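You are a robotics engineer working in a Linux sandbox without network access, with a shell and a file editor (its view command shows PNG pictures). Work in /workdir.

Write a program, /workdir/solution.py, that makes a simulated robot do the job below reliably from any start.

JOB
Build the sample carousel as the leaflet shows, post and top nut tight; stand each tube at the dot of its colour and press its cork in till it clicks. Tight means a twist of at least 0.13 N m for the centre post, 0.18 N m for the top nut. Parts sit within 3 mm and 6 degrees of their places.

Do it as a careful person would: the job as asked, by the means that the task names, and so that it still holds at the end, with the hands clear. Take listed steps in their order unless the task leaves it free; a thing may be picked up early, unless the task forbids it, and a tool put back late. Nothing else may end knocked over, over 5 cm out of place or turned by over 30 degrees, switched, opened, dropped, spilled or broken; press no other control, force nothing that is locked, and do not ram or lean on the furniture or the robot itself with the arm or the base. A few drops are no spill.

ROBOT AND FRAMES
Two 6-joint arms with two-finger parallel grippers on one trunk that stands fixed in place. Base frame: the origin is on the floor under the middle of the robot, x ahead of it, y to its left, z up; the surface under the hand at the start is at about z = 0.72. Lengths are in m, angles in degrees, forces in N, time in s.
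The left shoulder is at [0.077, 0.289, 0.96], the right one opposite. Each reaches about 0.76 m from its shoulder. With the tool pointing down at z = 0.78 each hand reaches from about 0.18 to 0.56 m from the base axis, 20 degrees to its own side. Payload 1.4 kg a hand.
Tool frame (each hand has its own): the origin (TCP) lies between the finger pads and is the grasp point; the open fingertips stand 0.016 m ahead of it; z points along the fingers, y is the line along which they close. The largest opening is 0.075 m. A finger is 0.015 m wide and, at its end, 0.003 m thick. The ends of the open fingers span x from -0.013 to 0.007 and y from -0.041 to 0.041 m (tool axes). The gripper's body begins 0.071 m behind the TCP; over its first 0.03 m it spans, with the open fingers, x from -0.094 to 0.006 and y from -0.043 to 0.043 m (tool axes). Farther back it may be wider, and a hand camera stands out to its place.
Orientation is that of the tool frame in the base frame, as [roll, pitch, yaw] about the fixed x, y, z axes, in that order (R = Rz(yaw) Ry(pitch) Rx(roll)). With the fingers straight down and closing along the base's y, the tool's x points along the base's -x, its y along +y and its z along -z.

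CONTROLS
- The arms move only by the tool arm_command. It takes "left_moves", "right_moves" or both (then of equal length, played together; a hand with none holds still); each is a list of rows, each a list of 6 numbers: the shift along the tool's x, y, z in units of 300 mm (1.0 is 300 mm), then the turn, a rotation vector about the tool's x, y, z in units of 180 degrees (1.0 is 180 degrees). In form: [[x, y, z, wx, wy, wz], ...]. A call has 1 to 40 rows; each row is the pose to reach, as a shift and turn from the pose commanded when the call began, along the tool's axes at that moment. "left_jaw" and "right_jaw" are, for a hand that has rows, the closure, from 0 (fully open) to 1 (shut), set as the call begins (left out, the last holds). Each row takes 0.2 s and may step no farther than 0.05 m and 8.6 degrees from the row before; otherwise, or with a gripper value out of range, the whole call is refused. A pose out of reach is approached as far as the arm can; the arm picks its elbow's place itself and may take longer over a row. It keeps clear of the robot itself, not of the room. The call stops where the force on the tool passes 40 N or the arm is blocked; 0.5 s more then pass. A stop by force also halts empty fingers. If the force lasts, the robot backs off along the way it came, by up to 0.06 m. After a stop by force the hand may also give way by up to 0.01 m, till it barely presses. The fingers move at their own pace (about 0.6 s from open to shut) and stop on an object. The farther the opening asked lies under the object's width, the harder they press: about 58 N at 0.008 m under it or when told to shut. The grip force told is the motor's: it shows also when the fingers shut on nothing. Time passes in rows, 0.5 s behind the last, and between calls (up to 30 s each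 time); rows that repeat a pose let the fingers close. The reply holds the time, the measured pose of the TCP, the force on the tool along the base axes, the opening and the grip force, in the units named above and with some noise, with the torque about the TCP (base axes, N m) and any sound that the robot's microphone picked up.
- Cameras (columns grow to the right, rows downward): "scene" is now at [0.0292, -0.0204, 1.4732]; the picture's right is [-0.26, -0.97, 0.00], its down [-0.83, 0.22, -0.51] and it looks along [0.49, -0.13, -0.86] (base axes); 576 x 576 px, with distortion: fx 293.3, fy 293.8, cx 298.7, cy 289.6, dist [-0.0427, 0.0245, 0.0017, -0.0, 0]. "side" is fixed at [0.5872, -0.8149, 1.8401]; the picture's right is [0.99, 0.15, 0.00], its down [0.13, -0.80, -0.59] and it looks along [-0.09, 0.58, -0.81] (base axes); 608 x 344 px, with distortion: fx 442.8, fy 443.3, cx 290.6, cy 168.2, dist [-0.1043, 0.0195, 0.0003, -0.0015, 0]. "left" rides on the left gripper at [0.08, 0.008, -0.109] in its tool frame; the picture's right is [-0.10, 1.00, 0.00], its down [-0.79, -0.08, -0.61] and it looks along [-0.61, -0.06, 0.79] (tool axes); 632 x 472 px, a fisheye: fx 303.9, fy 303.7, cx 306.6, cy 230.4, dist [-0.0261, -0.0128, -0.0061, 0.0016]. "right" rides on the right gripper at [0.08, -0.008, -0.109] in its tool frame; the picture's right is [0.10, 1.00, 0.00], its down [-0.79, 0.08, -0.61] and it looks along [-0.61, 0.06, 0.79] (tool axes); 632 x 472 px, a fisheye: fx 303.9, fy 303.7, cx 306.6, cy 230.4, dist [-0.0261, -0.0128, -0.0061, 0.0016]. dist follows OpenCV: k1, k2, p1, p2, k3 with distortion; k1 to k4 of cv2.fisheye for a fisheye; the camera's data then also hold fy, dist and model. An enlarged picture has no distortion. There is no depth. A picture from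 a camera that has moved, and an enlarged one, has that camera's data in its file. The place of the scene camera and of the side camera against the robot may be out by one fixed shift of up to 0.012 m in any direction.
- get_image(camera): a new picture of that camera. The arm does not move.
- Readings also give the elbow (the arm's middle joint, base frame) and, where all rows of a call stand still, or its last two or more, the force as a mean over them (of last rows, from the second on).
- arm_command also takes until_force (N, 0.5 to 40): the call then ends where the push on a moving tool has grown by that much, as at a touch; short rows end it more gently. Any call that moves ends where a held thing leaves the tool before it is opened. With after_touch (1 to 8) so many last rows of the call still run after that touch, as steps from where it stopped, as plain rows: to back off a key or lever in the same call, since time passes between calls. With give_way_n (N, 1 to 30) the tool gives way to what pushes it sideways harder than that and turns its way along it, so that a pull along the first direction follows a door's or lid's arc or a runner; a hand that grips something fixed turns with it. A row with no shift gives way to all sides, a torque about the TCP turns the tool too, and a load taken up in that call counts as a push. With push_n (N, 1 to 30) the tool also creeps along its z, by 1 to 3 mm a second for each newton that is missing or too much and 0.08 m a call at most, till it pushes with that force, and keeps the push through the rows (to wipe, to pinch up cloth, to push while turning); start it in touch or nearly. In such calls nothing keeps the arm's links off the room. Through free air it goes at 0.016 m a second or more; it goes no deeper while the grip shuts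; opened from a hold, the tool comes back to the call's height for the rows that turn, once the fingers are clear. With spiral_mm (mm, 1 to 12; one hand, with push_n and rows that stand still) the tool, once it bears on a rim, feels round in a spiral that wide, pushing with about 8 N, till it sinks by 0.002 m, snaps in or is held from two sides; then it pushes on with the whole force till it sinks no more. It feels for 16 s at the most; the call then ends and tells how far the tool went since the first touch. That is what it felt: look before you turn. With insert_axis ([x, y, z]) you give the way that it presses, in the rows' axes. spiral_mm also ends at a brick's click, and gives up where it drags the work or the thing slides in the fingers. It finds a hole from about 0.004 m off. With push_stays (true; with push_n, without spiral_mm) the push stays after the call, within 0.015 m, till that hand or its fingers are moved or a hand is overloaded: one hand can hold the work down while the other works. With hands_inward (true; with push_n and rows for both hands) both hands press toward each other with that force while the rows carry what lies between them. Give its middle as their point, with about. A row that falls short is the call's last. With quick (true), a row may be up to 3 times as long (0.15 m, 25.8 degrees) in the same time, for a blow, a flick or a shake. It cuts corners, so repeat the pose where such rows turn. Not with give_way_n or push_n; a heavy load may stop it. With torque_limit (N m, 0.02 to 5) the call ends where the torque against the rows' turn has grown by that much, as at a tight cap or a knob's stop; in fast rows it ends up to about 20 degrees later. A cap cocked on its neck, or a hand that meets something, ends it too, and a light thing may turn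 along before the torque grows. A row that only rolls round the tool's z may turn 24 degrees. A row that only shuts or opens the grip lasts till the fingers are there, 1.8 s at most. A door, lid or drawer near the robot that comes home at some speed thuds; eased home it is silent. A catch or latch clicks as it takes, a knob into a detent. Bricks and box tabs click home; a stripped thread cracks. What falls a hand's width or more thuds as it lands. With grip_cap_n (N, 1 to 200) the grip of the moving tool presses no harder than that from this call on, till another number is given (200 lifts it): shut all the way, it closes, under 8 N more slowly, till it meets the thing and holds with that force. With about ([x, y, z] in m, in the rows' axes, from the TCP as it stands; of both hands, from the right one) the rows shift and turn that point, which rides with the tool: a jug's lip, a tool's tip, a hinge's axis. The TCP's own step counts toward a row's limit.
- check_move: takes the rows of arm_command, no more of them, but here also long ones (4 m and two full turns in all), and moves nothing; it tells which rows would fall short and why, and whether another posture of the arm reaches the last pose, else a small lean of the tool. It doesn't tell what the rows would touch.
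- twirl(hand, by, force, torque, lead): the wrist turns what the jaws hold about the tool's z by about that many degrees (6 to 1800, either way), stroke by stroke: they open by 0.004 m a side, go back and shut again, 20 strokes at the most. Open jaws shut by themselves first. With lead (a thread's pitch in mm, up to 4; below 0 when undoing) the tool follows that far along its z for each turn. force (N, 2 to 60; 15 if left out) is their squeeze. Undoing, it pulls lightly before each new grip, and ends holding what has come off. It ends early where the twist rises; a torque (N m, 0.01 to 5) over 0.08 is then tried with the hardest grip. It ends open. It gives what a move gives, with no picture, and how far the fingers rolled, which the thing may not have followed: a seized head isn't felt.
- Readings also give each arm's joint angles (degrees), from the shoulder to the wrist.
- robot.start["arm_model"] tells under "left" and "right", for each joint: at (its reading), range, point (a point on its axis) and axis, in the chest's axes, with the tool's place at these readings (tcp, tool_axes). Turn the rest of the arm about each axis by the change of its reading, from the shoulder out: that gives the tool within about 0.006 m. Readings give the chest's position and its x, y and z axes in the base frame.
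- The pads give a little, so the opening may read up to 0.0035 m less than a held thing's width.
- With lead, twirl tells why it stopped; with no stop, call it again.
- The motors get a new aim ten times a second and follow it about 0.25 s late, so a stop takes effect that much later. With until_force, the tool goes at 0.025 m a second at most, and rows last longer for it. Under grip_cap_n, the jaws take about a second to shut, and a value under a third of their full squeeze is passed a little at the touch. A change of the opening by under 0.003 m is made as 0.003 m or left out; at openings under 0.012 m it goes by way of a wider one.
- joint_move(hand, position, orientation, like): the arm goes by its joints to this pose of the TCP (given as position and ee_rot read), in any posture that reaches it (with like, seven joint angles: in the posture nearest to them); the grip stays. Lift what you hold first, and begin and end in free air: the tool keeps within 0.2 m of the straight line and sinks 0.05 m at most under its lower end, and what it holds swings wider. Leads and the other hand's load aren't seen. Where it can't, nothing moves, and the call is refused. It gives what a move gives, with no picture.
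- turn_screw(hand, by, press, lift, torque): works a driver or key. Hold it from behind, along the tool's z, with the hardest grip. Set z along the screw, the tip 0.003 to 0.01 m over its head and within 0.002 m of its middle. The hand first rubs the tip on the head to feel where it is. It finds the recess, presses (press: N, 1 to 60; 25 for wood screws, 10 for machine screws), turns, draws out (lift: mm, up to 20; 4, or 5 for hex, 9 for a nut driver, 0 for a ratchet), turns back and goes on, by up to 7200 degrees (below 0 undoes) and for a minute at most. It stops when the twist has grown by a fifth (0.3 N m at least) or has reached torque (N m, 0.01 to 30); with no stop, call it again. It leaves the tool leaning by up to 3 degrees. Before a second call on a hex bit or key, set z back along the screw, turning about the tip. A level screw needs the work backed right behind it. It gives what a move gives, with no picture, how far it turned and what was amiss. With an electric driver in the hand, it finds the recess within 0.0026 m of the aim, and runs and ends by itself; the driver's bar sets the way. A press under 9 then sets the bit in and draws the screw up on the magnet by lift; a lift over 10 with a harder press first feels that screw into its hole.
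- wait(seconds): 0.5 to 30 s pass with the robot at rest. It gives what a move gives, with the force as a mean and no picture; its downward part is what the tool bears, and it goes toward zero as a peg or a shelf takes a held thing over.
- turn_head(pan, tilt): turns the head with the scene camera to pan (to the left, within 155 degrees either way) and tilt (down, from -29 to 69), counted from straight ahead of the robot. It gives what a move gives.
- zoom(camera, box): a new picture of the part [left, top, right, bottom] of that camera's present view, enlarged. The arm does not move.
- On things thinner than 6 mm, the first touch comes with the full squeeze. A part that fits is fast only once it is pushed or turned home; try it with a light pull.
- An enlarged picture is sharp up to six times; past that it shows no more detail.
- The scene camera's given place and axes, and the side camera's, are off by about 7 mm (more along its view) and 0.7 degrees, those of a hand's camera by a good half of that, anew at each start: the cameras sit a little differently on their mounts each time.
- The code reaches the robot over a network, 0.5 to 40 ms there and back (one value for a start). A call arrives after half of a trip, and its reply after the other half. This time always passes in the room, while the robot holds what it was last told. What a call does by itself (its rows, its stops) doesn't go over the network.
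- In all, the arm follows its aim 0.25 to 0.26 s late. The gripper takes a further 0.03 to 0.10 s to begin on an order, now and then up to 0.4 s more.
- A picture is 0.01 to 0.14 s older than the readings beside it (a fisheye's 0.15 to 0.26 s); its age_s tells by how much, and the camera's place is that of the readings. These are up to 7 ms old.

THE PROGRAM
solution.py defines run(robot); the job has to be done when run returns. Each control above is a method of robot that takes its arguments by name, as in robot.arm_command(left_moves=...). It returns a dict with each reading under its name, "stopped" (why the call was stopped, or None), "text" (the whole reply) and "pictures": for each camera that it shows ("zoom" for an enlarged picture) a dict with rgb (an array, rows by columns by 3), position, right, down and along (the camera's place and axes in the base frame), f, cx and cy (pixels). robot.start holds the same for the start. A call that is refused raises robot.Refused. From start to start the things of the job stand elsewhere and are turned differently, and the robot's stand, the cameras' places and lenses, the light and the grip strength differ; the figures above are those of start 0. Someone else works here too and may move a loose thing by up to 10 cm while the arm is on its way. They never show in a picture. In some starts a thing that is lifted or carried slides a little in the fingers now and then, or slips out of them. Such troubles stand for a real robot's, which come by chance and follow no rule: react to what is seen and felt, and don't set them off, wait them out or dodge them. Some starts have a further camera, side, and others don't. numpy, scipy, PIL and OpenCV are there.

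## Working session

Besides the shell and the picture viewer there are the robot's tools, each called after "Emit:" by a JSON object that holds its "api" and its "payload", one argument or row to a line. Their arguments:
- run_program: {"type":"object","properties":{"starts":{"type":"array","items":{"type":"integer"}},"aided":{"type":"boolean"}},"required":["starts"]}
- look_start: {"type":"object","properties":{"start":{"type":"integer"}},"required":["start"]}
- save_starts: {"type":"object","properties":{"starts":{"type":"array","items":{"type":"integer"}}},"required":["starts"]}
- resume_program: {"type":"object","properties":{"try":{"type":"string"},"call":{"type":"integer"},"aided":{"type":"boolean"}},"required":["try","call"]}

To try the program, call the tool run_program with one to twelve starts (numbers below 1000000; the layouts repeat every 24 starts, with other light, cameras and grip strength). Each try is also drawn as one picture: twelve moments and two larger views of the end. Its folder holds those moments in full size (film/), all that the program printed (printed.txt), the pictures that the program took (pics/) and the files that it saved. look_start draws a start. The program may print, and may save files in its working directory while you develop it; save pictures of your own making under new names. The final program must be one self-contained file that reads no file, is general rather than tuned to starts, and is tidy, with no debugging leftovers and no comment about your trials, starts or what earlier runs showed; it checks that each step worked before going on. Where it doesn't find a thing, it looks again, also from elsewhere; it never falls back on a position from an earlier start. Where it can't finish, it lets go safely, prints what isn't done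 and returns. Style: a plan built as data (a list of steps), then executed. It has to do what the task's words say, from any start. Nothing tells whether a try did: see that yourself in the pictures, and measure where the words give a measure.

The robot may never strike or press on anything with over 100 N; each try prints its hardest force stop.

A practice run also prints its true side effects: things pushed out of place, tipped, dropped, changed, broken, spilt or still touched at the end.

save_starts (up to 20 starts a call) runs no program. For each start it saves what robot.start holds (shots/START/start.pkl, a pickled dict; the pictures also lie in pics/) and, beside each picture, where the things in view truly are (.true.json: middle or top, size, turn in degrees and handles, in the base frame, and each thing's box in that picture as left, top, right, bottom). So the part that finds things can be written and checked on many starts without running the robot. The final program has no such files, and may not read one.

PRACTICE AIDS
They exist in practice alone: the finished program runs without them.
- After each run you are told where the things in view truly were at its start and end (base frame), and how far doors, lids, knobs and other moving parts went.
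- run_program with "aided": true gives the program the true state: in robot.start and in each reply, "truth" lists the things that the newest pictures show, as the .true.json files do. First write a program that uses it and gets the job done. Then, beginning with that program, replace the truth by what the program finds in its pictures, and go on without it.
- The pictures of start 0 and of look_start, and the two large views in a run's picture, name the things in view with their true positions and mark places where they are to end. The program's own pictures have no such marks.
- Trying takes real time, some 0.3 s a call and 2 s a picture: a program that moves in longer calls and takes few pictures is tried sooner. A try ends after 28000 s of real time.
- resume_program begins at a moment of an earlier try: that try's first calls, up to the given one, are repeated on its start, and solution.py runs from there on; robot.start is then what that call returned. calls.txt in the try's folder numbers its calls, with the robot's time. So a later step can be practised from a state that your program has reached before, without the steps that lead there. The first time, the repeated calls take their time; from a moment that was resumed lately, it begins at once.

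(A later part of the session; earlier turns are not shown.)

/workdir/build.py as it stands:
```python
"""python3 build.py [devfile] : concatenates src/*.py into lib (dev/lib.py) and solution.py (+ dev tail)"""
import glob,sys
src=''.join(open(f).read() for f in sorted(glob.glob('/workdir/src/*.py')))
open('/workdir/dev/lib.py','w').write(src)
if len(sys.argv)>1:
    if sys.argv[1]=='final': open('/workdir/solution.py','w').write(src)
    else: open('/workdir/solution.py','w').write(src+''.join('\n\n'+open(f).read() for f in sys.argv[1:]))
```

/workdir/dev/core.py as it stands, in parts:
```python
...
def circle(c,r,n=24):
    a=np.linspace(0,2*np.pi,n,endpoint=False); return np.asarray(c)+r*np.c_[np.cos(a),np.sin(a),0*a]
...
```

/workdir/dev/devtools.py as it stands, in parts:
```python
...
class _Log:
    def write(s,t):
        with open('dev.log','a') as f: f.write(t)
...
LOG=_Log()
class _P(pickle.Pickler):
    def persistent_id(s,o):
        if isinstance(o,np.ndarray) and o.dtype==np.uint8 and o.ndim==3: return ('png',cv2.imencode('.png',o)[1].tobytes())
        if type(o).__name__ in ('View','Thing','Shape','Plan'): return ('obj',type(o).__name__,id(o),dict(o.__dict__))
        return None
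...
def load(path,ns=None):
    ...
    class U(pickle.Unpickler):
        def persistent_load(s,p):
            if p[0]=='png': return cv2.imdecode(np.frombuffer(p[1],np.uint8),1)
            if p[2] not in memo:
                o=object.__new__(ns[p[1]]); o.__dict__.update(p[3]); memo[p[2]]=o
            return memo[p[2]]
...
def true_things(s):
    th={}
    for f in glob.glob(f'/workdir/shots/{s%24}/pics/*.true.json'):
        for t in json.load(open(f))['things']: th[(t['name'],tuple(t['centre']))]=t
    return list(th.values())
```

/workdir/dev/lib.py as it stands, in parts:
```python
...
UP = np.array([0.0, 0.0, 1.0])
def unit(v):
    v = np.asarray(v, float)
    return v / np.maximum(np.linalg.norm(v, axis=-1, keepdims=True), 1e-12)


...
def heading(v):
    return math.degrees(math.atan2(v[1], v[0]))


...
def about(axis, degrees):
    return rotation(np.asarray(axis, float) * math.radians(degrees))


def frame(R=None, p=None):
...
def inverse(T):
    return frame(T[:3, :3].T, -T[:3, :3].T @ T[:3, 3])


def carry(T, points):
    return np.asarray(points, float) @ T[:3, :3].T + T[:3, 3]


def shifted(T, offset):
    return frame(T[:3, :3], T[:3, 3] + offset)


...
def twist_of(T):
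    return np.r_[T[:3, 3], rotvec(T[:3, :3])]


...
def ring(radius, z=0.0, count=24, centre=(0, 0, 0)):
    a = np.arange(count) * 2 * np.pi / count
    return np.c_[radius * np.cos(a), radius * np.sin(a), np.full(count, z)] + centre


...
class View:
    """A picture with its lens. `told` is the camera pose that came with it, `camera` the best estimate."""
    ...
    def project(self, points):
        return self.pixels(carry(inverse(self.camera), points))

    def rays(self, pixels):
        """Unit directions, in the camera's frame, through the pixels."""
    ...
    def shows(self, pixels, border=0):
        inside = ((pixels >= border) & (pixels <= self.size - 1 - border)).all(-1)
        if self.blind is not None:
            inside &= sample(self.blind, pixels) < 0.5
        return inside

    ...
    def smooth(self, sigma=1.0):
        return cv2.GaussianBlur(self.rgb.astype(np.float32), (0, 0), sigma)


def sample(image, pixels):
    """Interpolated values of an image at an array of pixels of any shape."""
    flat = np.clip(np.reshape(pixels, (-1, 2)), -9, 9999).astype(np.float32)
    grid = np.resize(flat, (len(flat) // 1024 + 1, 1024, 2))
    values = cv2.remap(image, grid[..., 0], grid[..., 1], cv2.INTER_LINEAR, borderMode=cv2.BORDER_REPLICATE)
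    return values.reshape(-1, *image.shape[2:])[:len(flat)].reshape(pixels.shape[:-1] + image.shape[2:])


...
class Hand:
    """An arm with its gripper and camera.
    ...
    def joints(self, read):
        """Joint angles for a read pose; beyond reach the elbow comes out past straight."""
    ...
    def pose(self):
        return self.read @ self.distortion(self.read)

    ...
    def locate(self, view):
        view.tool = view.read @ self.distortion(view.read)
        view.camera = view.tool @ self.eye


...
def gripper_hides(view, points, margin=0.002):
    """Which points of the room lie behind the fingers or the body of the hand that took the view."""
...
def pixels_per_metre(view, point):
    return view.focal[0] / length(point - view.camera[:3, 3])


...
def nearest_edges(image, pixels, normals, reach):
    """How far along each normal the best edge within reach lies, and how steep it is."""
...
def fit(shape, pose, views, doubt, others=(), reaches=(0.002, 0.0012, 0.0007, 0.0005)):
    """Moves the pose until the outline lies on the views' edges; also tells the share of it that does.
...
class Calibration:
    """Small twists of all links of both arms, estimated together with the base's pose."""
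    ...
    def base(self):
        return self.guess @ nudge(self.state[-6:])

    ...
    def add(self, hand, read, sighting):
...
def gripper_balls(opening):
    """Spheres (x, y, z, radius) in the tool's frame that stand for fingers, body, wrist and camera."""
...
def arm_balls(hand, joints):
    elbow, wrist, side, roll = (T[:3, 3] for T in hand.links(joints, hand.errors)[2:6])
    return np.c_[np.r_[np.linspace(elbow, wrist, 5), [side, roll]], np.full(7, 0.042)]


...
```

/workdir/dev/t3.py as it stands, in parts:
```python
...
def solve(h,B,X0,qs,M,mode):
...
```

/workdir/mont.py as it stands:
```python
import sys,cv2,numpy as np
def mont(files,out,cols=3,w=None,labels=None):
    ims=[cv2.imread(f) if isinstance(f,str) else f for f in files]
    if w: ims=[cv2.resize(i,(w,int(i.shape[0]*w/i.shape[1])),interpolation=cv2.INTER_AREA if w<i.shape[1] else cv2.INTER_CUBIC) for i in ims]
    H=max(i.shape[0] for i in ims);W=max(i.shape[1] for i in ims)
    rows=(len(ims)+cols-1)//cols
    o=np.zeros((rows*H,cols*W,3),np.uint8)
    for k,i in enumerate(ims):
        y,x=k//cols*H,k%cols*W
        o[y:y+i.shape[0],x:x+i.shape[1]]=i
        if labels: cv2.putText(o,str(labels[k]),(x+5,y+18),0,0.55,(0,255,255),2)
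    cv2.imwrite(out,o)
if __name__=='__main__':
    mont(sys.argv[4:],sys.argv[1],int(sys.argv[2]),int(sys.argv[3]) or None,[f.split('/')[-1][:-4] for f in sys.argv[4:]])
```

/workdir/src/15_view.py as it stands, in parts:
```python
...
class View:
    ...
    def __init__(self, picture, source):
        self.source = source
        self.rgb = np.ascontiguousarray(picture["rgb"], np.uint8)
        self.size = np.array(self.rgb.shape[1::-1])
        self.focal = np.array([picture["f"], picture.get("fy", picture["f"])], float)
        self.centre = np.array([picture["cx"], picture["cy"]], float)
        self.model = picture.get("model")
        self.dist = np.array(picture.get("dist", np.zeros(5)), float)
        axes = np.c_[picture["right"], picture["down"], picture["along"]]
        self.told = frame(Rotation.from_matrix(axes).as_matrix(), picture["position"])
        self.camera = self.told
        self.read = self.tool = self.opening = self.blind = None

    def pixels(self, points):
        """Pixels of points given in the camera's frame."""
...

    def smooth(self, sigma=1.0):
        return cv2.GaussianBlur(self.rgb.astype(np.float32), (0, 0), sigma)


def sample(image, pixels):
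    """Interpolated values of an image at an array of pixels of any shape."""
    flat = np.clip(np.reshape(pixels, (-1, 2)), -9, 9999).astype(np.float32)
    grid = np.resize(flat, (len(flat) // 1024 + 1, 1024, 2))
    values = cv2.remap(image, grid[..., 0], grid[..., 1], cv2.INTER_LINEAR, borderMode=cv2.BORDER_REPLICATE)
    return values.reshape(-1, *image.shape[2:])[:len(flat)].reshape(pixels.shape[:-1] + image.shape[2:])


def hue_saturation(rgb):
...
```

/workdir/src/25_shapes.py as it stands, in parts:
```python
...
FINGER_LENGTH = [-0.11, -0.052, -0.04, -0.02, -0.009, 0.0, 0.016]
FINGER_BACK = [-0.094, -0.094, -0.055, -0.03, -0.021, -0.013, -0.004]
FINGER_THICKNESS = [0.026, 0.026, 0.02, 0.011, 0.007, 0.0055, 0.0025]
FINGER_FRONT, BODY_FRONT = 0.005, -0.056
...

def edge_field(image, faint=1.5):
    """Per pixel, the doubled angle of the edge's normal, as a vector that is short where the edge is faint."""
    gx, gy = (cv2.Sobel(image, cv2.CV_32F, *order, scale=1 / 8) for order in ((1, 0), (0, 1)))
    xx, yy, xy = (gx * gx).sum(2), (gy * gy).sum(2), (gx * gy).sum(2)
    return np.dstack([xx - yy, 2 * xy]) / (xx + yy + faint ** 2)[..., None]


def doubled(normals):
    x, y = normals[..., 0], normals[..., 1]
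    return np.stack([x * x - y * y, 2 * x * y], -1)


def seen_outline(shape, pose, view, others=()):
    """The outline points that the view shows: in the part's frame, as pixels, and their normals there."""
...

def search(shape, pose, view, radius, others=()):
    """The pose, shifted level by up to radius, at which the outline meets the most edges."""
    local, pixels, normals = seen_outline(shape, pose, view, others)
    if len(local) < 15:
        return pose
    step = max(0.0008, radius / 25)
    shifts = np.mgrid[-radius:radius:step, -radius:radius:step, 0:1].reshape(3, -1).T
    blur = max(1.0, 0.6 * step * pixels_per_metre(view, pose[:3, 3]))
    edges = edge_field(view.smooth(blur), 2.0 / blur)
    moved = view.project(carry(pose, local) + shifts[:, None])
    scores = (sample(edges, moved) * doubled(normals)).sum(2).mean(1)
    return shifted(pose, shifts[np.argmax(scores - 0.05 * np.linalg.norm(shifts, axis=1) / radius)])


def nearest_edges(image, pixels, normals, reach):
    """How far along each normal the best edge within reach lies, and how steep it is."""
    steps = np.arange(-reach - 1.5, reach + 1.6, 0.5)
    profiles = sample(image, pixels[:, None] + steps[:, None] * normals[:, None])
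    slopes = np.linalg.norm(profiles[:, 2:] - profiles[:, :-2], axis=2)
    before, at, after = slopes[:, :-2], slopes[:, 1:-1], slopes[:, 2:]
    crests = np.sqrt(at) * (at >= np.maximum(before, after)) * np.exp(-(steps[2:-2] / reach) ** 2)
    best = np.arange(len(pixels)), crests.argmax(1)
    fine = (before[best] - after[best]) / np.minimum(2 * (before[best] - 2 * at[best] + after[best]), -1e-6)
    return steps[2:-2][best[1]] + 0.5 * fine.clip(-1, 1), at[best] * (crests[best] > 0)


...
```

Emit:
{"api": "run_program", "payload": {
  "starts": [2,5]
}}

```text
start 2: the program ran to its end; ended at 0 s after 1 calls; force stops 0; side effects: none; picture: runs/009_start2/film.png
truly, at the start (base frame, m): carousel base middle [0.525, -0.05, 0.736], turned -90.0 degrees; tube disc middle [0.513, -0.352, 0.729], turned -100.0 degrees; mint tube middle [0.578, 0.139, 0.771], turned -88.0 degrees; chamomile tube middle [0.452, 0.197, 0.767], turned -138.0 degrees; hibiscus tube middle [0.576, 0.189, 0.771], turned -88.0 degrees; lavender tube middle [0.442, 0.308, 0.767], turned -22.0 degrees; marigold tube middle [0.538, 0.355, 0.767], turned -162.0 degrees; cornflower tube middle [0.579, 0.089, 0.771], turned -88.0 degrees; rose tube middle [0.431, 0.108, 0.767], turned 122.0 degrees; centre post middle [0.455, -0.204, 0.731], turned 148.0 degrees; top nut middle [0.546, -0.211, 0.737], turned 136.0 degrees; cork middle [0.399, 0.237, 0.733], turned 71.0 degrees; cork middle [0.379, 0.117, 0.733], turned 90.0 degrees; cork middle [0.357, 0.034, 0.733], turned -22.0 degrees; cork middle [0.398, -0.035, 0.733], turned -74.0 degrees; cork middle [0.38, -0.093, 0.733], turned 92.0 degrees
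truly, at the end (base frame, m): carousel base middle [0.525, -0.05, 0.736], turned -90.0 degrees; tube disc middle [0.513, -0.352, 0.729], turned -100.0 degrees; mint tube middle [0.578, 0.139, 0.771], turned -88.0 degrees; chamomile tube middle [0.452, 0.197, 0.767], turned -138.0 degrees; hibiscus tube middle [0.576, 0.189, 0.771], turned -88.0 degrees; lavender tube middle [0.442, 0.308, 0.767], turned -22.0 degrees; marigold tube middle [0.538, 0.355, 0.767], turned -162.0 degrees; cornflower tube middle [0.579, 0.089, 0.771], turned -88.0 degrees; rose tube middle [0.431, 0.108, 0.767], turned 122.0 degrees; centre post middle [0.455, -0.204, 0.731], turned 148.0 degrees; top nut middle [0.546, -0.211, 0.737], turned 136.0 degrees; cork middle [0.399, 0.237, 0.733], turned 71.0 degrees; cork middle [0.379, 0.117, 0.733], turned 90.0 degrees; cork middle [0.357, 0.034, 0.733], turned -22.0 degrees; cork middle [0.398, -0.035, 0.733], turned -74.0 degrees; cork middle [0.38, -0.093, 0.733], turned 92.0 degrees

start 5: the program crashed; ended at 14 s after 13 calls; force stops 0; side effects: none; picture: runs/009_start5/film.png
truly, at the start (base frame, m): carousel base middle [0.442, -0.159, 0.736], turned -135.0 degrees; tube disc middle [0.232, -0.363, 0.729], turned -140.0 degrees; mint tube middle [0.608, -0.014, 0.771], turned -143.0 degrees; chamomile tube middle [0.508, 0.063, 0.767], turned -178.0 degrees; hibiscus tube middle [0.648, 0.017, 0.771], turned -143.0 degrees; lavender tube middle [0.533, 0.142, 0.767], turned 51.0 degrees; marigold tube middle [0.688, 0.047, 0.771], turned -143.0 degrees; cornflower tube middle [0.62, -0.091, 0.767], turned -133.0 degrees; rose tube middle [0.554, 0.016, 0.771], turned -143.0 degrees; centre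 post middle [0.359, -0.292, 0.731], turned -130.0 degrees; top nut middle [0.32, -0.253, 0.737], turned -69.0 degrees; cork middle [0.412, 0.076, 0.733], turned -51.0 degrees; cork middle [0.395, -0.014, 0.733], turned -74.0 degrees; cork middle [0.334, 0.003, 0.733], turned -37.0 degrees; cork middle [0.354, -0.049, 0.733], turned -125.0 degrees; cork middle [0.299, -0.077, 0.733], turned -162.0 degrees
truly, at the end (base frame, m): carousel base middle [0.442, -0.159, 0.736], turned -135.0 degrees; tube disc middle [0.232, -0.363, 0.729], turned -140.0 degrees; mint tube middle [0.608, -0.014, 0.771], turned -143.0 degrees; chamomile tube middle [0.508, 0.063, 0.767], turned -178.0 degrees; hibiscus tube middle [0.648, 0.017, 0.771], turned -143.0 degrees; lavender tube middle [0.533, 0.142, 0.767], turned 51.0 degrees; marigold tube middle [0.688, 0.047, 0.771], turned -143.0 degrees; cornflower tube middle [0.62, -0.091, 0.767], turned -133.0 degrees; rose tube middle [0.554, 0.016, 0.771], turned -143.0 degrees; centre post middle [0.359, -0.292, 0.731], turned -130.0 degrees; top nut middle [0.32, -0.253, 0.737], turned -69.0 degrees; cork middle [0.412, 0.076, 0.733], turned -51.0 degrees; cork middle [0.395, -0.014, 0.733], turned -74.0 degrees; cork middle [0.334, 0.003, 0.733], turned -37.0 degrees; cork middle [0.354, -0.049, 0.733], turned -125.0 degrees; cork middle [0.299, -0.077, 0.733], turned -162.0 degrees
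2 0 [28.6, 40.8, 0.0, 64.0, 58.2, 58.8, -5.9] [ 0.4402 -0.144   0.7046] [ 2.02 -3.84]
2 1 [28.6, 40.8, 0.0, 64.0, 58.2, 58.8, -5.9] [ 0.4402 -0.144   0.7046] [ 2.02 -3.83]
2 2 [28.6, 40.8, 0.0, 64.0, 58.2, 58.8, -5.9] [ 0.4403 -0.1441  0.7047] [ 2.01 -3.83]
3 0 [34.8, 63.7, 0.0, 20.6, 88.8, 66.0, -24.3] [ 0.4023 -0.1158  0.6761] [ 6.23 -7.23]
Traceback (most recent call last):
  File "solution.py", line 872, in run
    v=h.look(BASE.hull(B,0.04)); s=sight_base(v); P=v.told@s
                                                    ~~~~~~^~
ValueError: matmul: Input operand 1 does not have enough dimensions (has 0, gufunc core with signature (n?,k),(k,m?)->(n?,m?) requires 1)
```

```bash
cd /workdir; ls runs/009_start5/pics | grep png | tr '\n' ' '; cat runs/009_start5/calls.txt | tail -5; python3 mont.py v/a.png 3 400 $(ls runs/009_start5/pics/*zoom*.png | tail -3); for f in $(ls runs/009_start5/pics/*zoom*.json | tail -2); do python3 -c "
import json;d=json.load(open('$f'));print(d['position'],d['along'],d.get('age_s'))"; done
```

```text
000_left.png 000_right.png 000_scene.png 000_side.png 005_zoom.png 007_zoom.png 009_zoom.png 013_zoom.png 015_zoom.png 9 11.1 s wait
10 12.7 s arm_command
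11 12.7 s zoom
12 13.9 s wait
13 13.9 s zoom
[0.4083, 0.0938, 0.9981] [0.1487, -0.8339, -0.5316] 0.208
[0.4088, 0.0935, 0.993] [0.1432, -0.83, -0.539] 0.197
```

View /workdir/v/a.png

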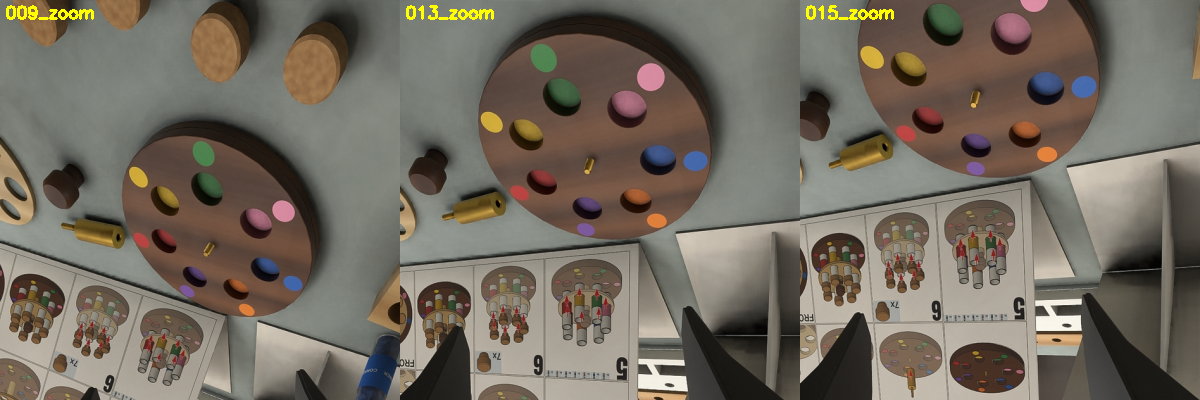

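```bash
cd /workdir; python3 - <<'E'
import sys; sys.path.insert(0,'dev')
from devtools import *; from lib import *; from mont import mont
st=pickle.load(open('shots/2/start.pkl','rb'))
class R: start=st
H=[Hand(R,k) for k in ('left','right')]
ims=[]
for cam,box,sc in (('side',(0,0,330,180),3),('scene',None,1.4)):
    v=View(st['pictures'][cam],cam); im=v.rgb[...,::-1].copy()
    im=cv2.resize((255*(im/255.)**.7).astype(np.uint8),None,fx=sc,fy=sc,interpolation=cv2.INTER_CUBIC)
    for h in H:
        g=gripper_balls(h.opening); B=np.r_[np.c_[carry(h.read,g[:,:3]),g[:,3]],arm_balls(h,h.joints(h.read))]
        for b in B:
            u=v.project(b[None,:3])[0]; cv2.circle(im,tuple(int(x) for x in (u+.5)*sc),int(b[3]*pixels_per_metre(v,b[:3])*sc),(0,255,0),1)
    if box: im=im[box[1]*sc:box[3]*sc,box[0]*sc:box[2]*sc]
    ims.append(im); print(cam,v.size,v.told[:3,3])
def tri(a,b):
    A=np.zeros((3,3)); y=np.zeros(3)
    for cam,uv in (('side',a),('scene',b)):
        v=View(st['pictures'][cam],cam); d=v.told[:3,:3]@v.rays([uv])[0]; P=np.eye(3)-np.outer(d,d); A+=P; y+=P@v.told[:3,3]
    return np.linalg.solve(A,y)
W=st['pictures']['scene']['rgb'].shape[1]/520; S=st['pictures']['side']['rgb'].shape[1]/520
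print(tri(np.array([130,47])*S,np.array([1465-1040,22])*W),tri(np.array([122,48])*S,np.array([1447-1040,30])*W))
mont(ims,'v/a.png',2)
E
```

```text
side [608 344] [ 0.1903 -0.889   1.1024]
scene [576 576] [ 0.8363 -0.2383  2.0492]
[0.231  0.4523 1.0161] [0.2136 0.4193 1.0103]
```

View /workdir/v/a.png

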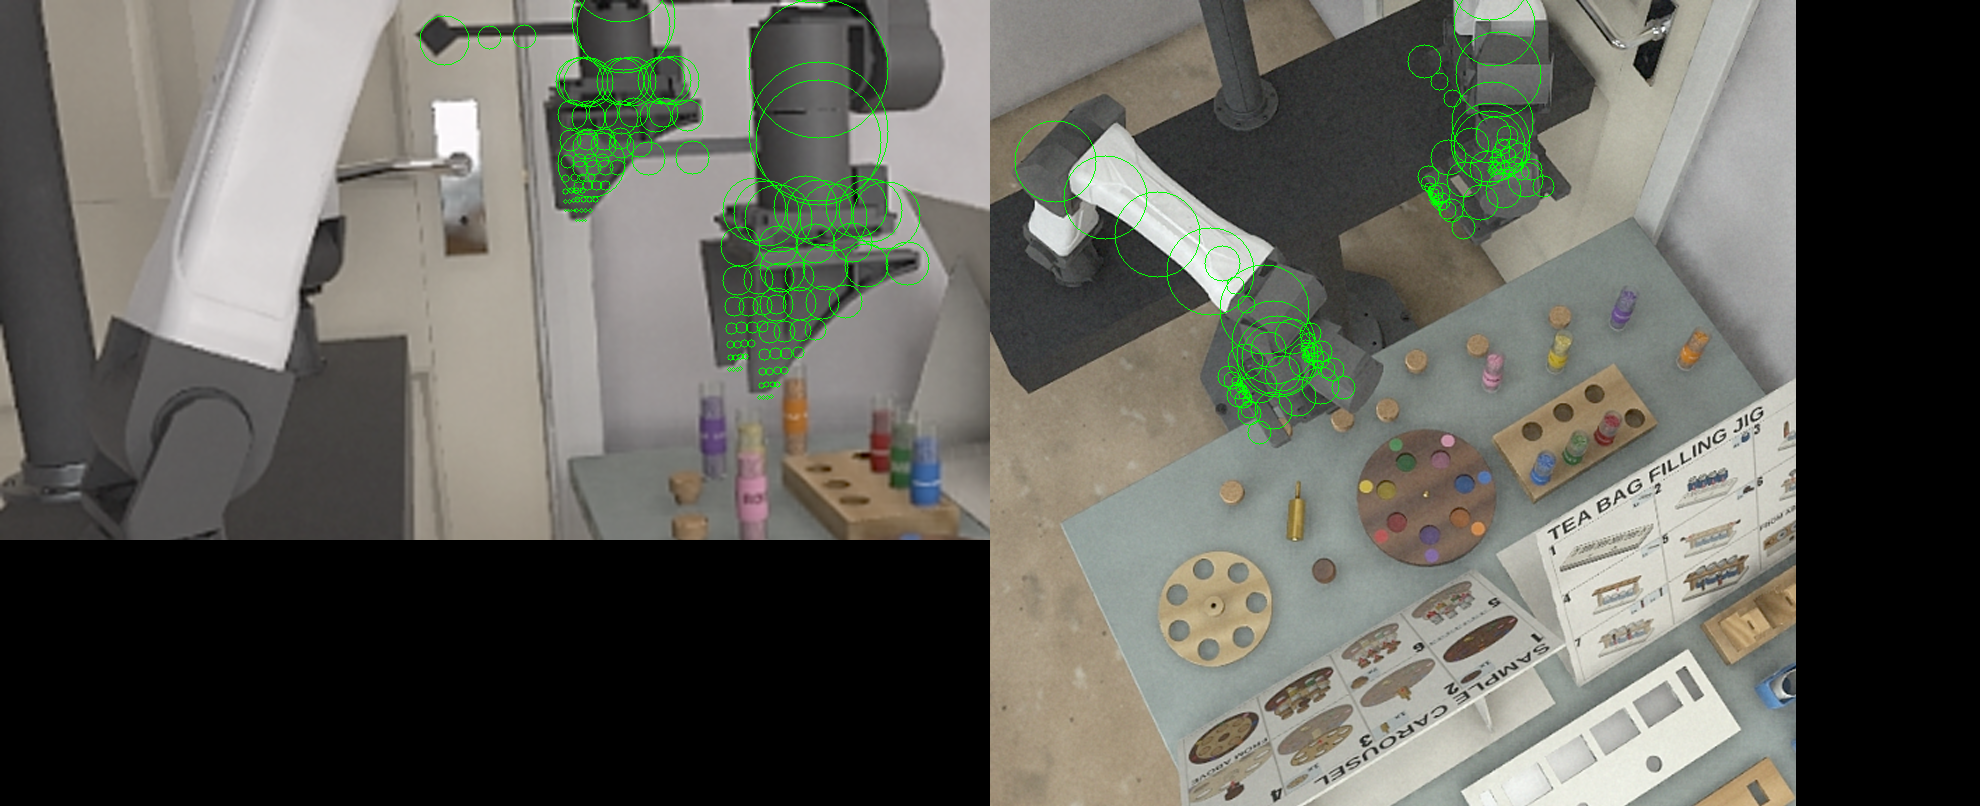

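```bash
cd /workdir
python3 - <<'E'
import sys; sys.path.insert(0,'dev')
from devtools import *; from lib import *; from mont import mont
b=load('runs/008_start8/log.pkl')
V=[v for t,v in b['views'] if t=='survey']
mont([v.rgb[...,::-1] for v in V[:5]+V[5:9]],'v/a.png',3,600)
E
```

```text
(no output)
```

View /workdir/v/a.png

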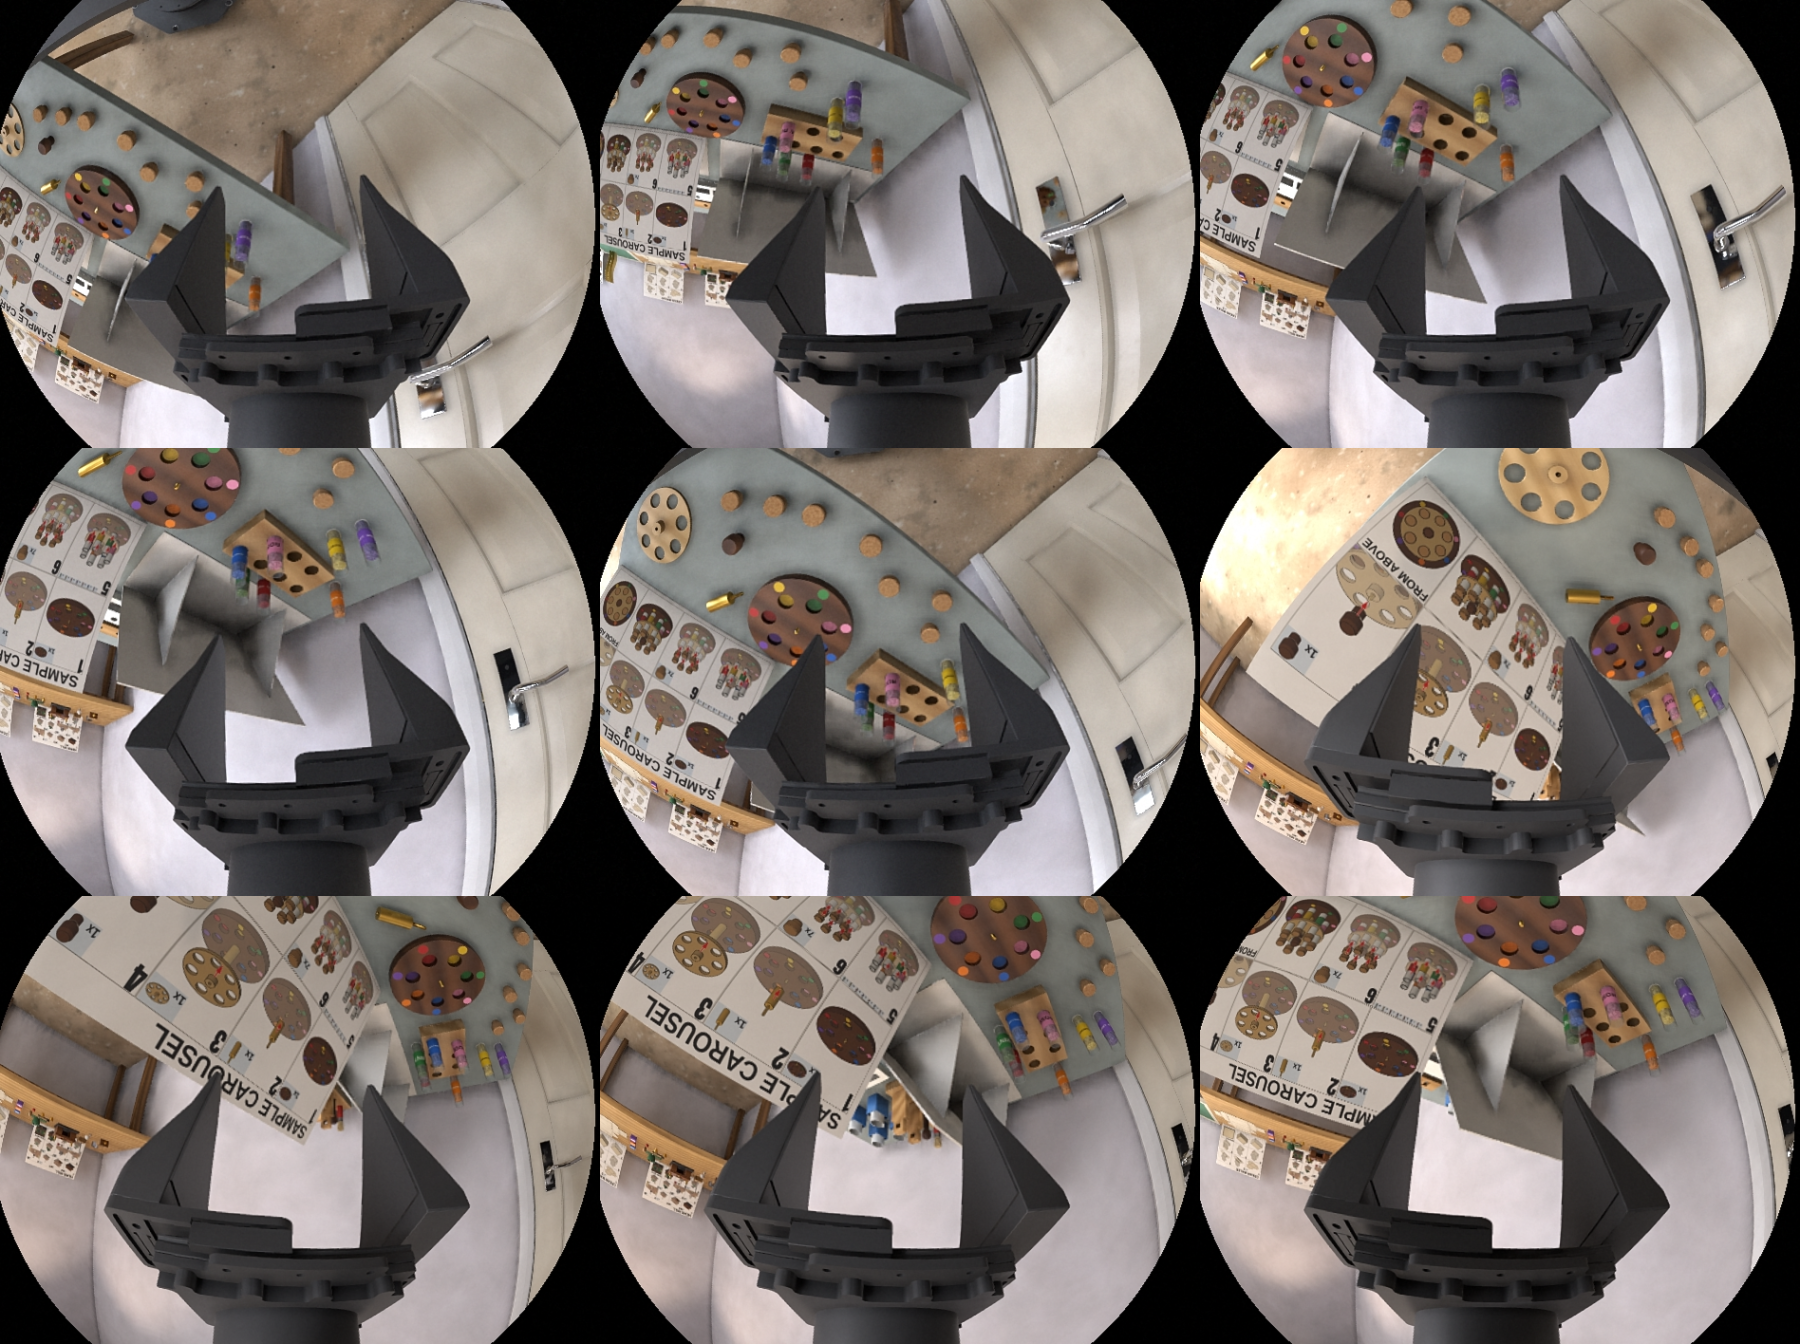

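```bash
cd /workdir; cat > dev/data.py <<'E'
from devtools import *; from lib import *
import functools
def survey(s):
    f=sorted(glob.glob(f'/workdir/runs/*_start{s}/log.pkl'))[-1]
    b=load(f)
    class R: start=b['start']
    H=[Hand(R,k) for k in ('left','right')]
    cal=Calibration(H,b['base'])
    for side,read,seen in b['sight']:
        h=H[side=='right']
        if h.joints(read)[2]>40 or '008_' not in f: m=cal.add(h,read,seen)
    for t,v in b['views']: H[v.source=='right'].locate(v)
    T=true_things(s); tb=[t for t in T if t['name']=='carousel base'][0]
    M=cal.base@inverse(frame(about(UP,tb['yaw']-90),[*tb['centre'][:2],.72]))
    for t in T: t['at']=carry(M,t['centre']); t['foot']=np.r_[t['at'][:2],t['foot_top_z'][0]]; t['dyaw']=heading(M[:3,0])
    return H,cal,b['views'],T
E
cd dev; cat > t12.py <<'E'
from data import *
import collections
acc=collections.defaultdict(list)
def feat(rgb,tab):
    l=np.log((rgb+8)/(tab+8)); return np.stack([l.mean(-1),l[...,0]-l[...,1],(l[...,0]+l[...,1])/2-l[...,2]],-1)
for s in (0,1,2,3,4,5,6,7,8,9,11):
    H,cal,views,T=survey(s); B=cal.base[:3,3]; tabs=[]
    for tag,v in views:
        if tag!='survey': continue
        im=v.smooth(1)
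        P=np.concatenate([ring(r,0,60,B) for r in (.11,.13,.15,.17)]); P=P[(P-B)[:,:2]@unit(B[:2])<-0.03]
        u=v.project(P); ok=v.shows(u,3)&~gripper_hides(v,P)&(sample(im,u).max(1)>20)
        if ok.sum()<20: continue
        tab=np.median(sample(im,u[ok]),0); tabs.append(tab)
        for t in T:
            n=t['name']
            hs={'cork':[('',.026)],'top nut':[('',.034)],'centre post':[('',.013)],'tube disc':[('',.018)],'carousel base':[]}.get(n,[(' label',.042),(' fill',.07)])
            for k,h in hs:
                P=(t['foot']+h*UP+([.02,0,-.014] if n=='tube disc' else 0))[None]; u=v.project(P)
                if v.shows(u,5)[0] and not gripper_hides(v,P,.004)[0] and sample(im,u).max()>15: acc[n+k].append(feat(sample(im,u)[0],tab))
    print(s,np.array(tabs)[[0,1,-2,-1]].round().astype(int).tolist())
for k in sorted(acc):
    a=np.array(acc[k]); print('%22s'%k,len(a),*[np.percentile(a[:,i],[10,50,90]).round(2) for i in range(3)])
E
python3 t12.py
```

```text
0 [[132, 130, 123], [151, 148, 140], [136, 136, 124], [132, 133, 121]]
1 [[117, 117, 113], [126, 126, 122], [99, 98, 88], [78, 79, 74]]
2 [[107, 102, 95], [102, 99, 92], [103, 103, 90], [104, 103, 91]]
3 [[171, 164, 149], [190, 180, 164], [137, 127, 112], [160, 147, 129]]
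4 [[168, 168, 159], [190, 189, 178], [139, 136, 124], [126, 124, 113]]
5 [[127, 128, 114], [133, 133, 115], [113, 119, 112], [114, 116, 109]]
6 [[124, 124, 98], [133, 131, 98], [144, 128, 97], [149, 136, 112]]
7 [[124, 115, 106], [114, 110, 101], [105, 99, 89], [100, 96, 90]]
8 [[137, 135, 132], [135, 137, 134], [109, 108, 102], [108, 108, 100]]
9 [[179, 187, 182], [183, 195, 189], [147, 151, 142], [135, 137, 128]]
11 [[92, 90, 81], [101, 101, 89], [95, 92, 81], [103, 98, 86]]
           centre post 72 [-0.24  0.06  0.44] [0.06 0.17 0.27] [0.19 0.66 0.86]
   chamomile tube fill 70 [-0.3  -0.02  0.2 ] [0.08 0.12 0.14] [0.36 0.48 0.57]
  chamomile tube label 73 [-0.72 -0.37  0.07] [0.09 0.2  0.25] [0.35 1.06 1.47]
                  cork 351 [-0.23 -0.06  0.04] [0.14 0.27 0.3 ] [0.19 0.44 0.48]
  cornflower tube fill 72 [-0.47 -0.29 -0.14] [-0.21 -0.15 -0.05] [-0.51 -0.46 -0.24]
 cornflower tube label 73 [-0.98 -0.69 -0.42] [-0.61 -0.4  -0.09] [-0.94 -0.73 -0.38]
    hibiscus tube fill 67 [-0.74 -0.51 -0.26] [0.27 0.47 0.59] [0.1  0.2  0.27]
   hibiscus tube label 68 [-1.23 -0.91 -0.3 ] [0.12 0.95 1.28] [0.16 0.48 0.71]
    lavender tube fill 72 [-0.43 -0.2   0.  ] [0.08 0.11 0.16] [-0.27 -0.23 -0.17]
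   lavender tube label 73 [-0.79 -0.4   0.1 ] [0.08 0.34 0.4 ] [-0.55 -0.49 -0.21]
    marigold tube fill 60 [-0.57 -0.22 -0.06] [0.27 0.37 0.42] [0.32 0.54 0.65]
   marigold tube label 67 [-0.93 -0.52 -0.33] [0.42 0.59 0.65] [0.58 1.17 1.4 ]
        mint tube fill 70 [-0.65 -0.44 -0.22] [-0.14 -0.09 -0.02] [0.09 0.15 0.24]
       mint tube label 69 [-1.19 -0.89 -0.37] [-0.54 -0.33 -0.07] [-0.19  0.23  0.33]
        rose tube fill 76 [-0.22  0.03  0.2 ] [0.28 0.36 0.4 ] [-0.01  0.05  0.1 ]
       rose tube label 78 [-0.62 -0.1   0.45] [0.27 0.44 0.5 ] [-0.04  0.03  0.11]
               top nut 70 [-0.68 -0.46 -0.09] [0.04 0.22 0.32] [-0.01  0.18  0.31]
             tube disc 57 [0.04 0.19 0.34] [0.09 0.18 0.22] [0.18 0.33 0.41]
```

```bash
cd /workdir; python3 - <<'E'
s=open('src/25_shapes.py').read()
a=s.index("def search(shape"); b=s.index("def nearest_edges")
s=s[:a]+'''def search(shape, pose, views, radius, others=()):
    """The pose, shifted level by up to radius, at which the outline meets the most edges; and how well it does."""
    step = max(0.0008, radius / 25)
    shifts = np.mgrid[-radius:radius + 1e-6:step, -radius:radius + 1e-6:step, 0:1].reshape(3, -1).T
    total, count = -0.05 * np.linalg.norm(shifts, axis=1) / radius, 0.2
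    for view in views:
        local, _, normals = seen_outline(shape, pose, view, others)
        if len(local) >= 15:
            edges = view.edges(max(1, round(0.6 * step * pixels_per_metre(view, pose[:3, 3]))))
            moved = view.project(carry(pose, local) + shifts[:, None])
            total, count = total + (sample(edges, moved) * doubled(normals)).sum(2).mean(1), count + 1
    return shifted(pose, shifts[total.argmax()]), total.max() / count


'''+s[b:]
a=s.index("def edge_field"); b=s.index("def doubled")
s=s[:a]+s[b:]
open('src/25_shapes.py','w').write(s)
s=open('src/15_view.py').read()
s=s.replace('''    def smooth(self, sigma=1.0):
        return cv2.GaussianBlur(self.rgb.astype(np.float32), (0, 0), sigma)
''','''    def smooth(self, sigma=1.0):
        return cv2.GaussianBlur(self.rgb.astype(np.float32), (0, 0), sigma)

    def edges(self, sigma):
        """Per pixel, the doubled angle of the edge's normal, as a vector that is short where the edge is faint."""
        if sigma not in self.edge_fields:
            image = self.smooth(sigma)
            gx, gy = (cv2.Sobel(image, cv2.CV_32F, *order, scale=1 / 8) for order in ((1, 0), (0, 1)))
            xx, yy, xy = (gx * gx).sum(2), (gy * gy).sum(2), (gx * gy).sum(2)
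            self.edge_fields[sigma] = np.dstack([xx - yy, 2 * xy]) / (xx + yy + (3 / sigma) ** 2)[..., None]
        return self.edge_fields[sigma]
''').replace("self.blind = None\n","self.blind = None\n        self.edge_fields = {}\n")
open('src/15_view.py','w').write(s)
s=open('dev/devtools.py').read()
s=s.replace("o.__dict__.update(p[3]);","o.__dict__.update(p[3]); p[1]=='View' and setattr(o,'edge_fields',{});").replace("dict(o.__dict__))","{k:v for k,v in o.__dict__.items() if k not in ('edge_fields','tints')})")
open('dev/devtools.py','w').write(s)
E
python3 build.py; cd dev; cat > t13.py <<'E'
# finger outline in the hand camera: median picture with the model drawn on
from data import *
import sys; sys.path.insert(0,'..'); from mont import mont
ims=[]
for s in (0,1,6):
    H,cal,views,T=survey(s)
    for h in H:
        v=[v for t,v in views if t=='tips' and v.source==h.side][0]
        im=(255*(v.rgb[...,::-1]/255.)**.6).astype(np.uint8)
        for sg in (-1,1):
            for P in ([(FINGER_FRONT,sg*(v.opening/2+t),z) for z,t in zip(FINGER_LENGTH,FINGER_THICKNESS)][1:]+[(x,sg*v.opening/2,z) for z,x in zip(FINGER_LENGTH,FINGER_BACK)][:0:-1],):
                u=v.project(carry(v.tool,P)); cv2.polylines(im,[u.round().astype(np.int32)],False,(0,255,0),1)
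        ims.append(im[200:])
mont(ims,'../v/a.png',3)
E
python3 t13.py
```

```text
(no output)
```

View /workdir/v/a.png

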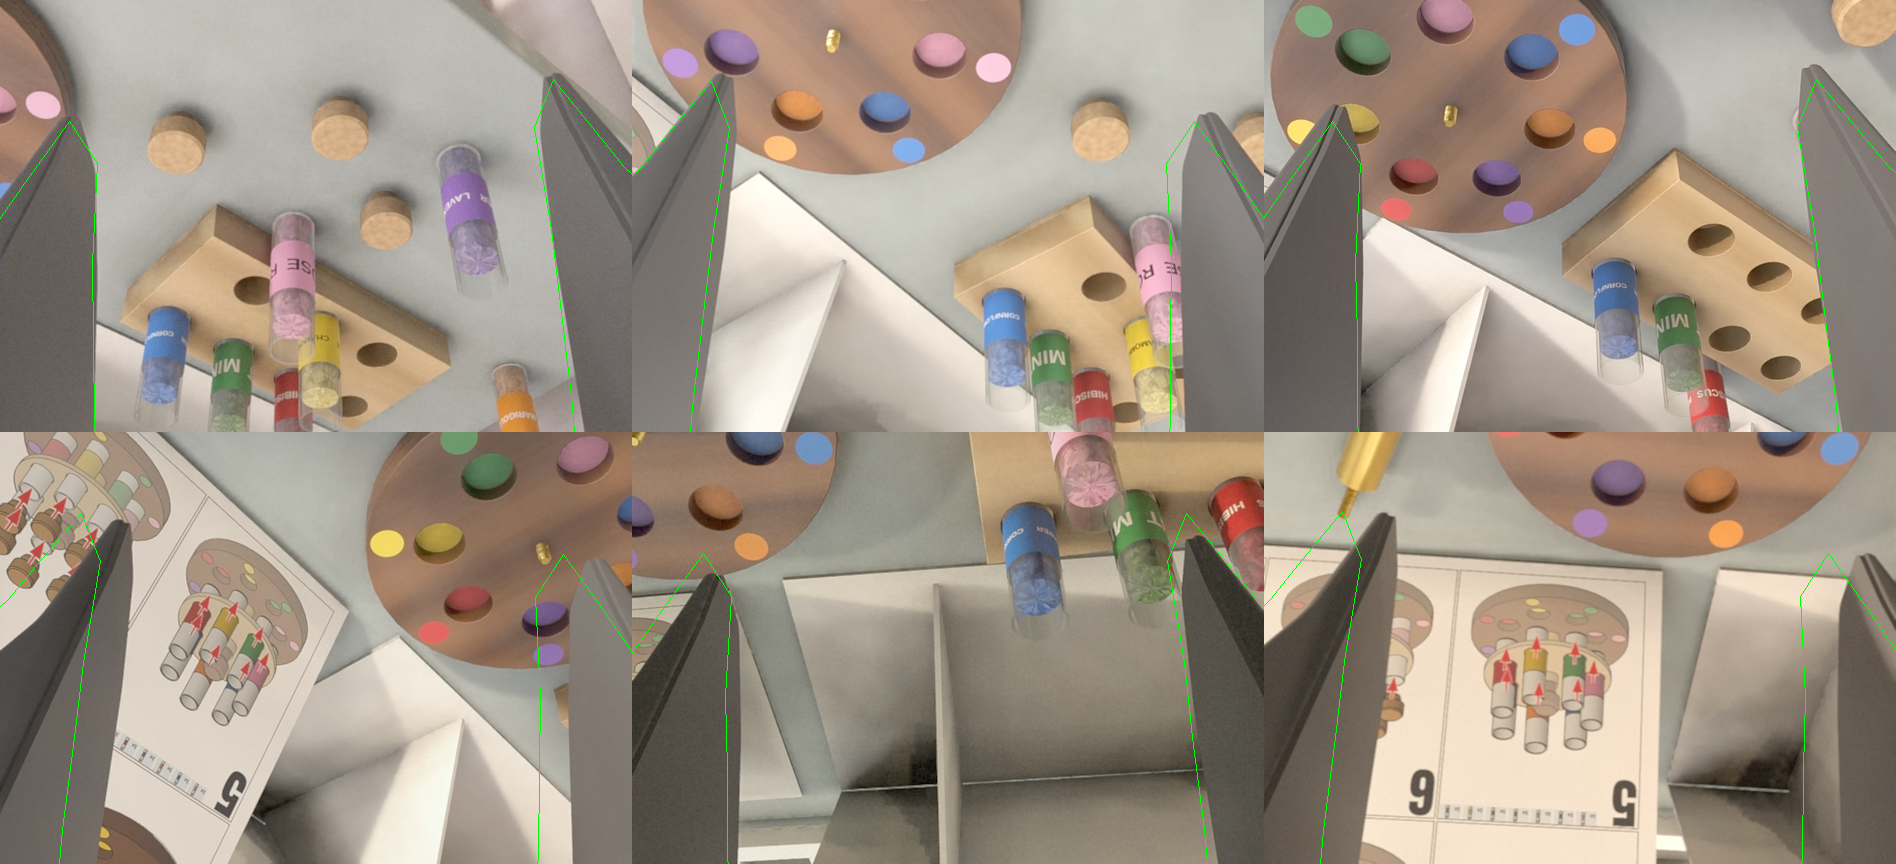

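```bash
cd /workdir/dev; cat > t14.py <<'E'
from data import *
import copy,sys; sys.path.insert(0,'..'); from mont import mont
Z=np.array([-0.036,-0.028,-0.02,-0.009,0.0,0.008,0.014])
class Fingers:
    def __init__(s,w,t,b,tip): s.w,s.t,s.b,s.tip=w,t,b,tip
    def lines(s):
        outer=np.c_[0*Z+.005,s.t,Z]; inner=np.c_[s.b,0*Z,Z]
        return [outer,np.array([[.005,.0022,s.tip],[.005,0.0003,s.tip]]),inner]
    def outline(s,eye):
        P=[];D=[]
        for sg in (-1,1):
            for L in s.lines():
                L=(L+[0,s.w/2,0])*[1,sg,1]
                for a,b in zip(L,L[1:]):
                    P.append(np.linspace(a,b,8)[1:-1]); D.append(np.tile(unit(b-a),(6,1)))
        return np.concatenate(P),np.concatenate(D)
    def hides(s,pose,p,e): return np.zeros(len(p),bool)
C=[]
for s in (0,1,2,3,4,5,6,7,8,9,11):
    H,cal,views,T=survey(s)
    for h in H:
        V=[v for t,v in views if t=='survey' and v.source==h.side]
        v=copy.copy(V[0]); v.rgb=(np.mean([(x.rgb/255.)**.5 for x in V],0)*255).astype(np.uint8); v.tool=None; v.camera=h.mount; v.edge_fields={}
        C.append(v)
x=np.r_[np.interp(Z,FINGER_LENGTH,FINGER_THICKNESS),np.interp(Z,FINGER_LENGTH,FINGER_BACK),.016]
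mk=lambda x,w: Fingers(w,x[:7],x[7:14],x[14])
poses=[search(mk(x,v.opening),np.eye(4),[v],.012)[0] for v in C]
for it in range(5):
    A=[];r=[];sh=[]
    for k,v in enumerate(C):
        poses[k],share=fit(mk(x,v.opening),frame(None,poses[k][:3,3]),[v],[.004]*3+[.006]*3); sh.append(share)
        loc,px,n=seen_outline(mk(x,v.opening),poses[k],v)
        off,st=nearest_edges(v.smooth(1),px,n,3)
        J=np.stack([((v.project(carry(poses[k],mk(x+e,v.opening).outline(0)[0]))-px)*n).sum(1)/1e-5 for e in np.eye(15)*1e-5],1)
        w=(st>3)/np.sqrt(1+(off/.5)**2); A.append(J*w[:,None]); r.append(off*w)
    x=x+np.linalg.lstsq(np.vstack(A+[np.eye(15)*300]),np.concatenate(r+[np.zeros(15)]),rcond=None)[0]
    tw=np.array([twist_of(p) for p in poses])*np.repeat([1e3,57.3],3)
    print(np.round(np.min(sh),2),np.round(np.mean(sh),2),'mean',tw.mean(0).round(2),'sd',tw.std(0).round(2))
print((x*1e3).round(1)); print(tw[:,:3].round(1).T)
ims=[]
for k in (0,3,13):
    v=C[k]; im=cv2.resize(v.rgb[160:340,180:440,::-1],None,fx=2.4,fy=2.4,interpolation=cv2.INTER_CUBIC)
    for u in seen_outline(mk(x,v.opening),poses[k],v)[1]: cv2.circle(im,tuple(((u-[180,160]+.5)*2.4).astype(int).tolist()),1,(0,255,0),-1)
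    ims.append(im)
mont(ims,'../v/a.png',3)
E
python3 t14.py
```

```text
0.41 0.67 mean [ 1.15 -0.65  0.18  0.06  0.14 -0.05] sd [2.87 3.17 2.63 0.21 0.16 0.15]
0.52 0.87 mean [ 1.01 -0.68  0.33  0.08 -0.01 -0.05] sd [2.87 3.19 3.08 0.25 0.16 0.17]
0.59 0.92 mean [ 1.   -0.69  0.25  0.07 -0.04 -0.03] sd [2.83 3.23 3.1  0.25 0.19 0.16]
0.63 0.93 mean [ 1.03 -0.7   0.19  0.07 -0.02 -0.03] sd [2.83 3.25 3.12 0.24 0.19 0.15]
0.62 0.93 mean [ 1.05 -0.7   0.13  0.07 -0.01 -0.03] sd [2.83 3.24 3.11 0.24 0.19 0.14]
[ 17.9  14.6  11.1   7.1   5.8   4.2   3.2 -41.9 -36.3 -30.7 -23.4 -17.6 -10.4  -4.9  15. ]
[[ 2.5  2.8  2.2  0.3  3.1 -1.5 -1.6  0.   5.3  8.  -3.6 -0.6 -1.7  1.3  4.2  4.6 -1.1  2.1 -2.5 -2.   1.5 -0.1]
 [ 0.1  1.5 -0.   5.6 -3.7  0.5  0.6 -1.3 -2.4 -1.3 -2.7  0.7  1.2  6.2 -8.5  0.4 -1.6  2.6 -4.8 -4.1 -0.3 -4.1]
 [-1.2 -1.1  2.4 -0.3 -3.5  1.5  3.5 -6.5  1.  -2.8  0.6 -0.5 -3.4 -0.5  3.3  0.   8.3 -0.3  4.3 -0.7  2.1 -3.4]]
```

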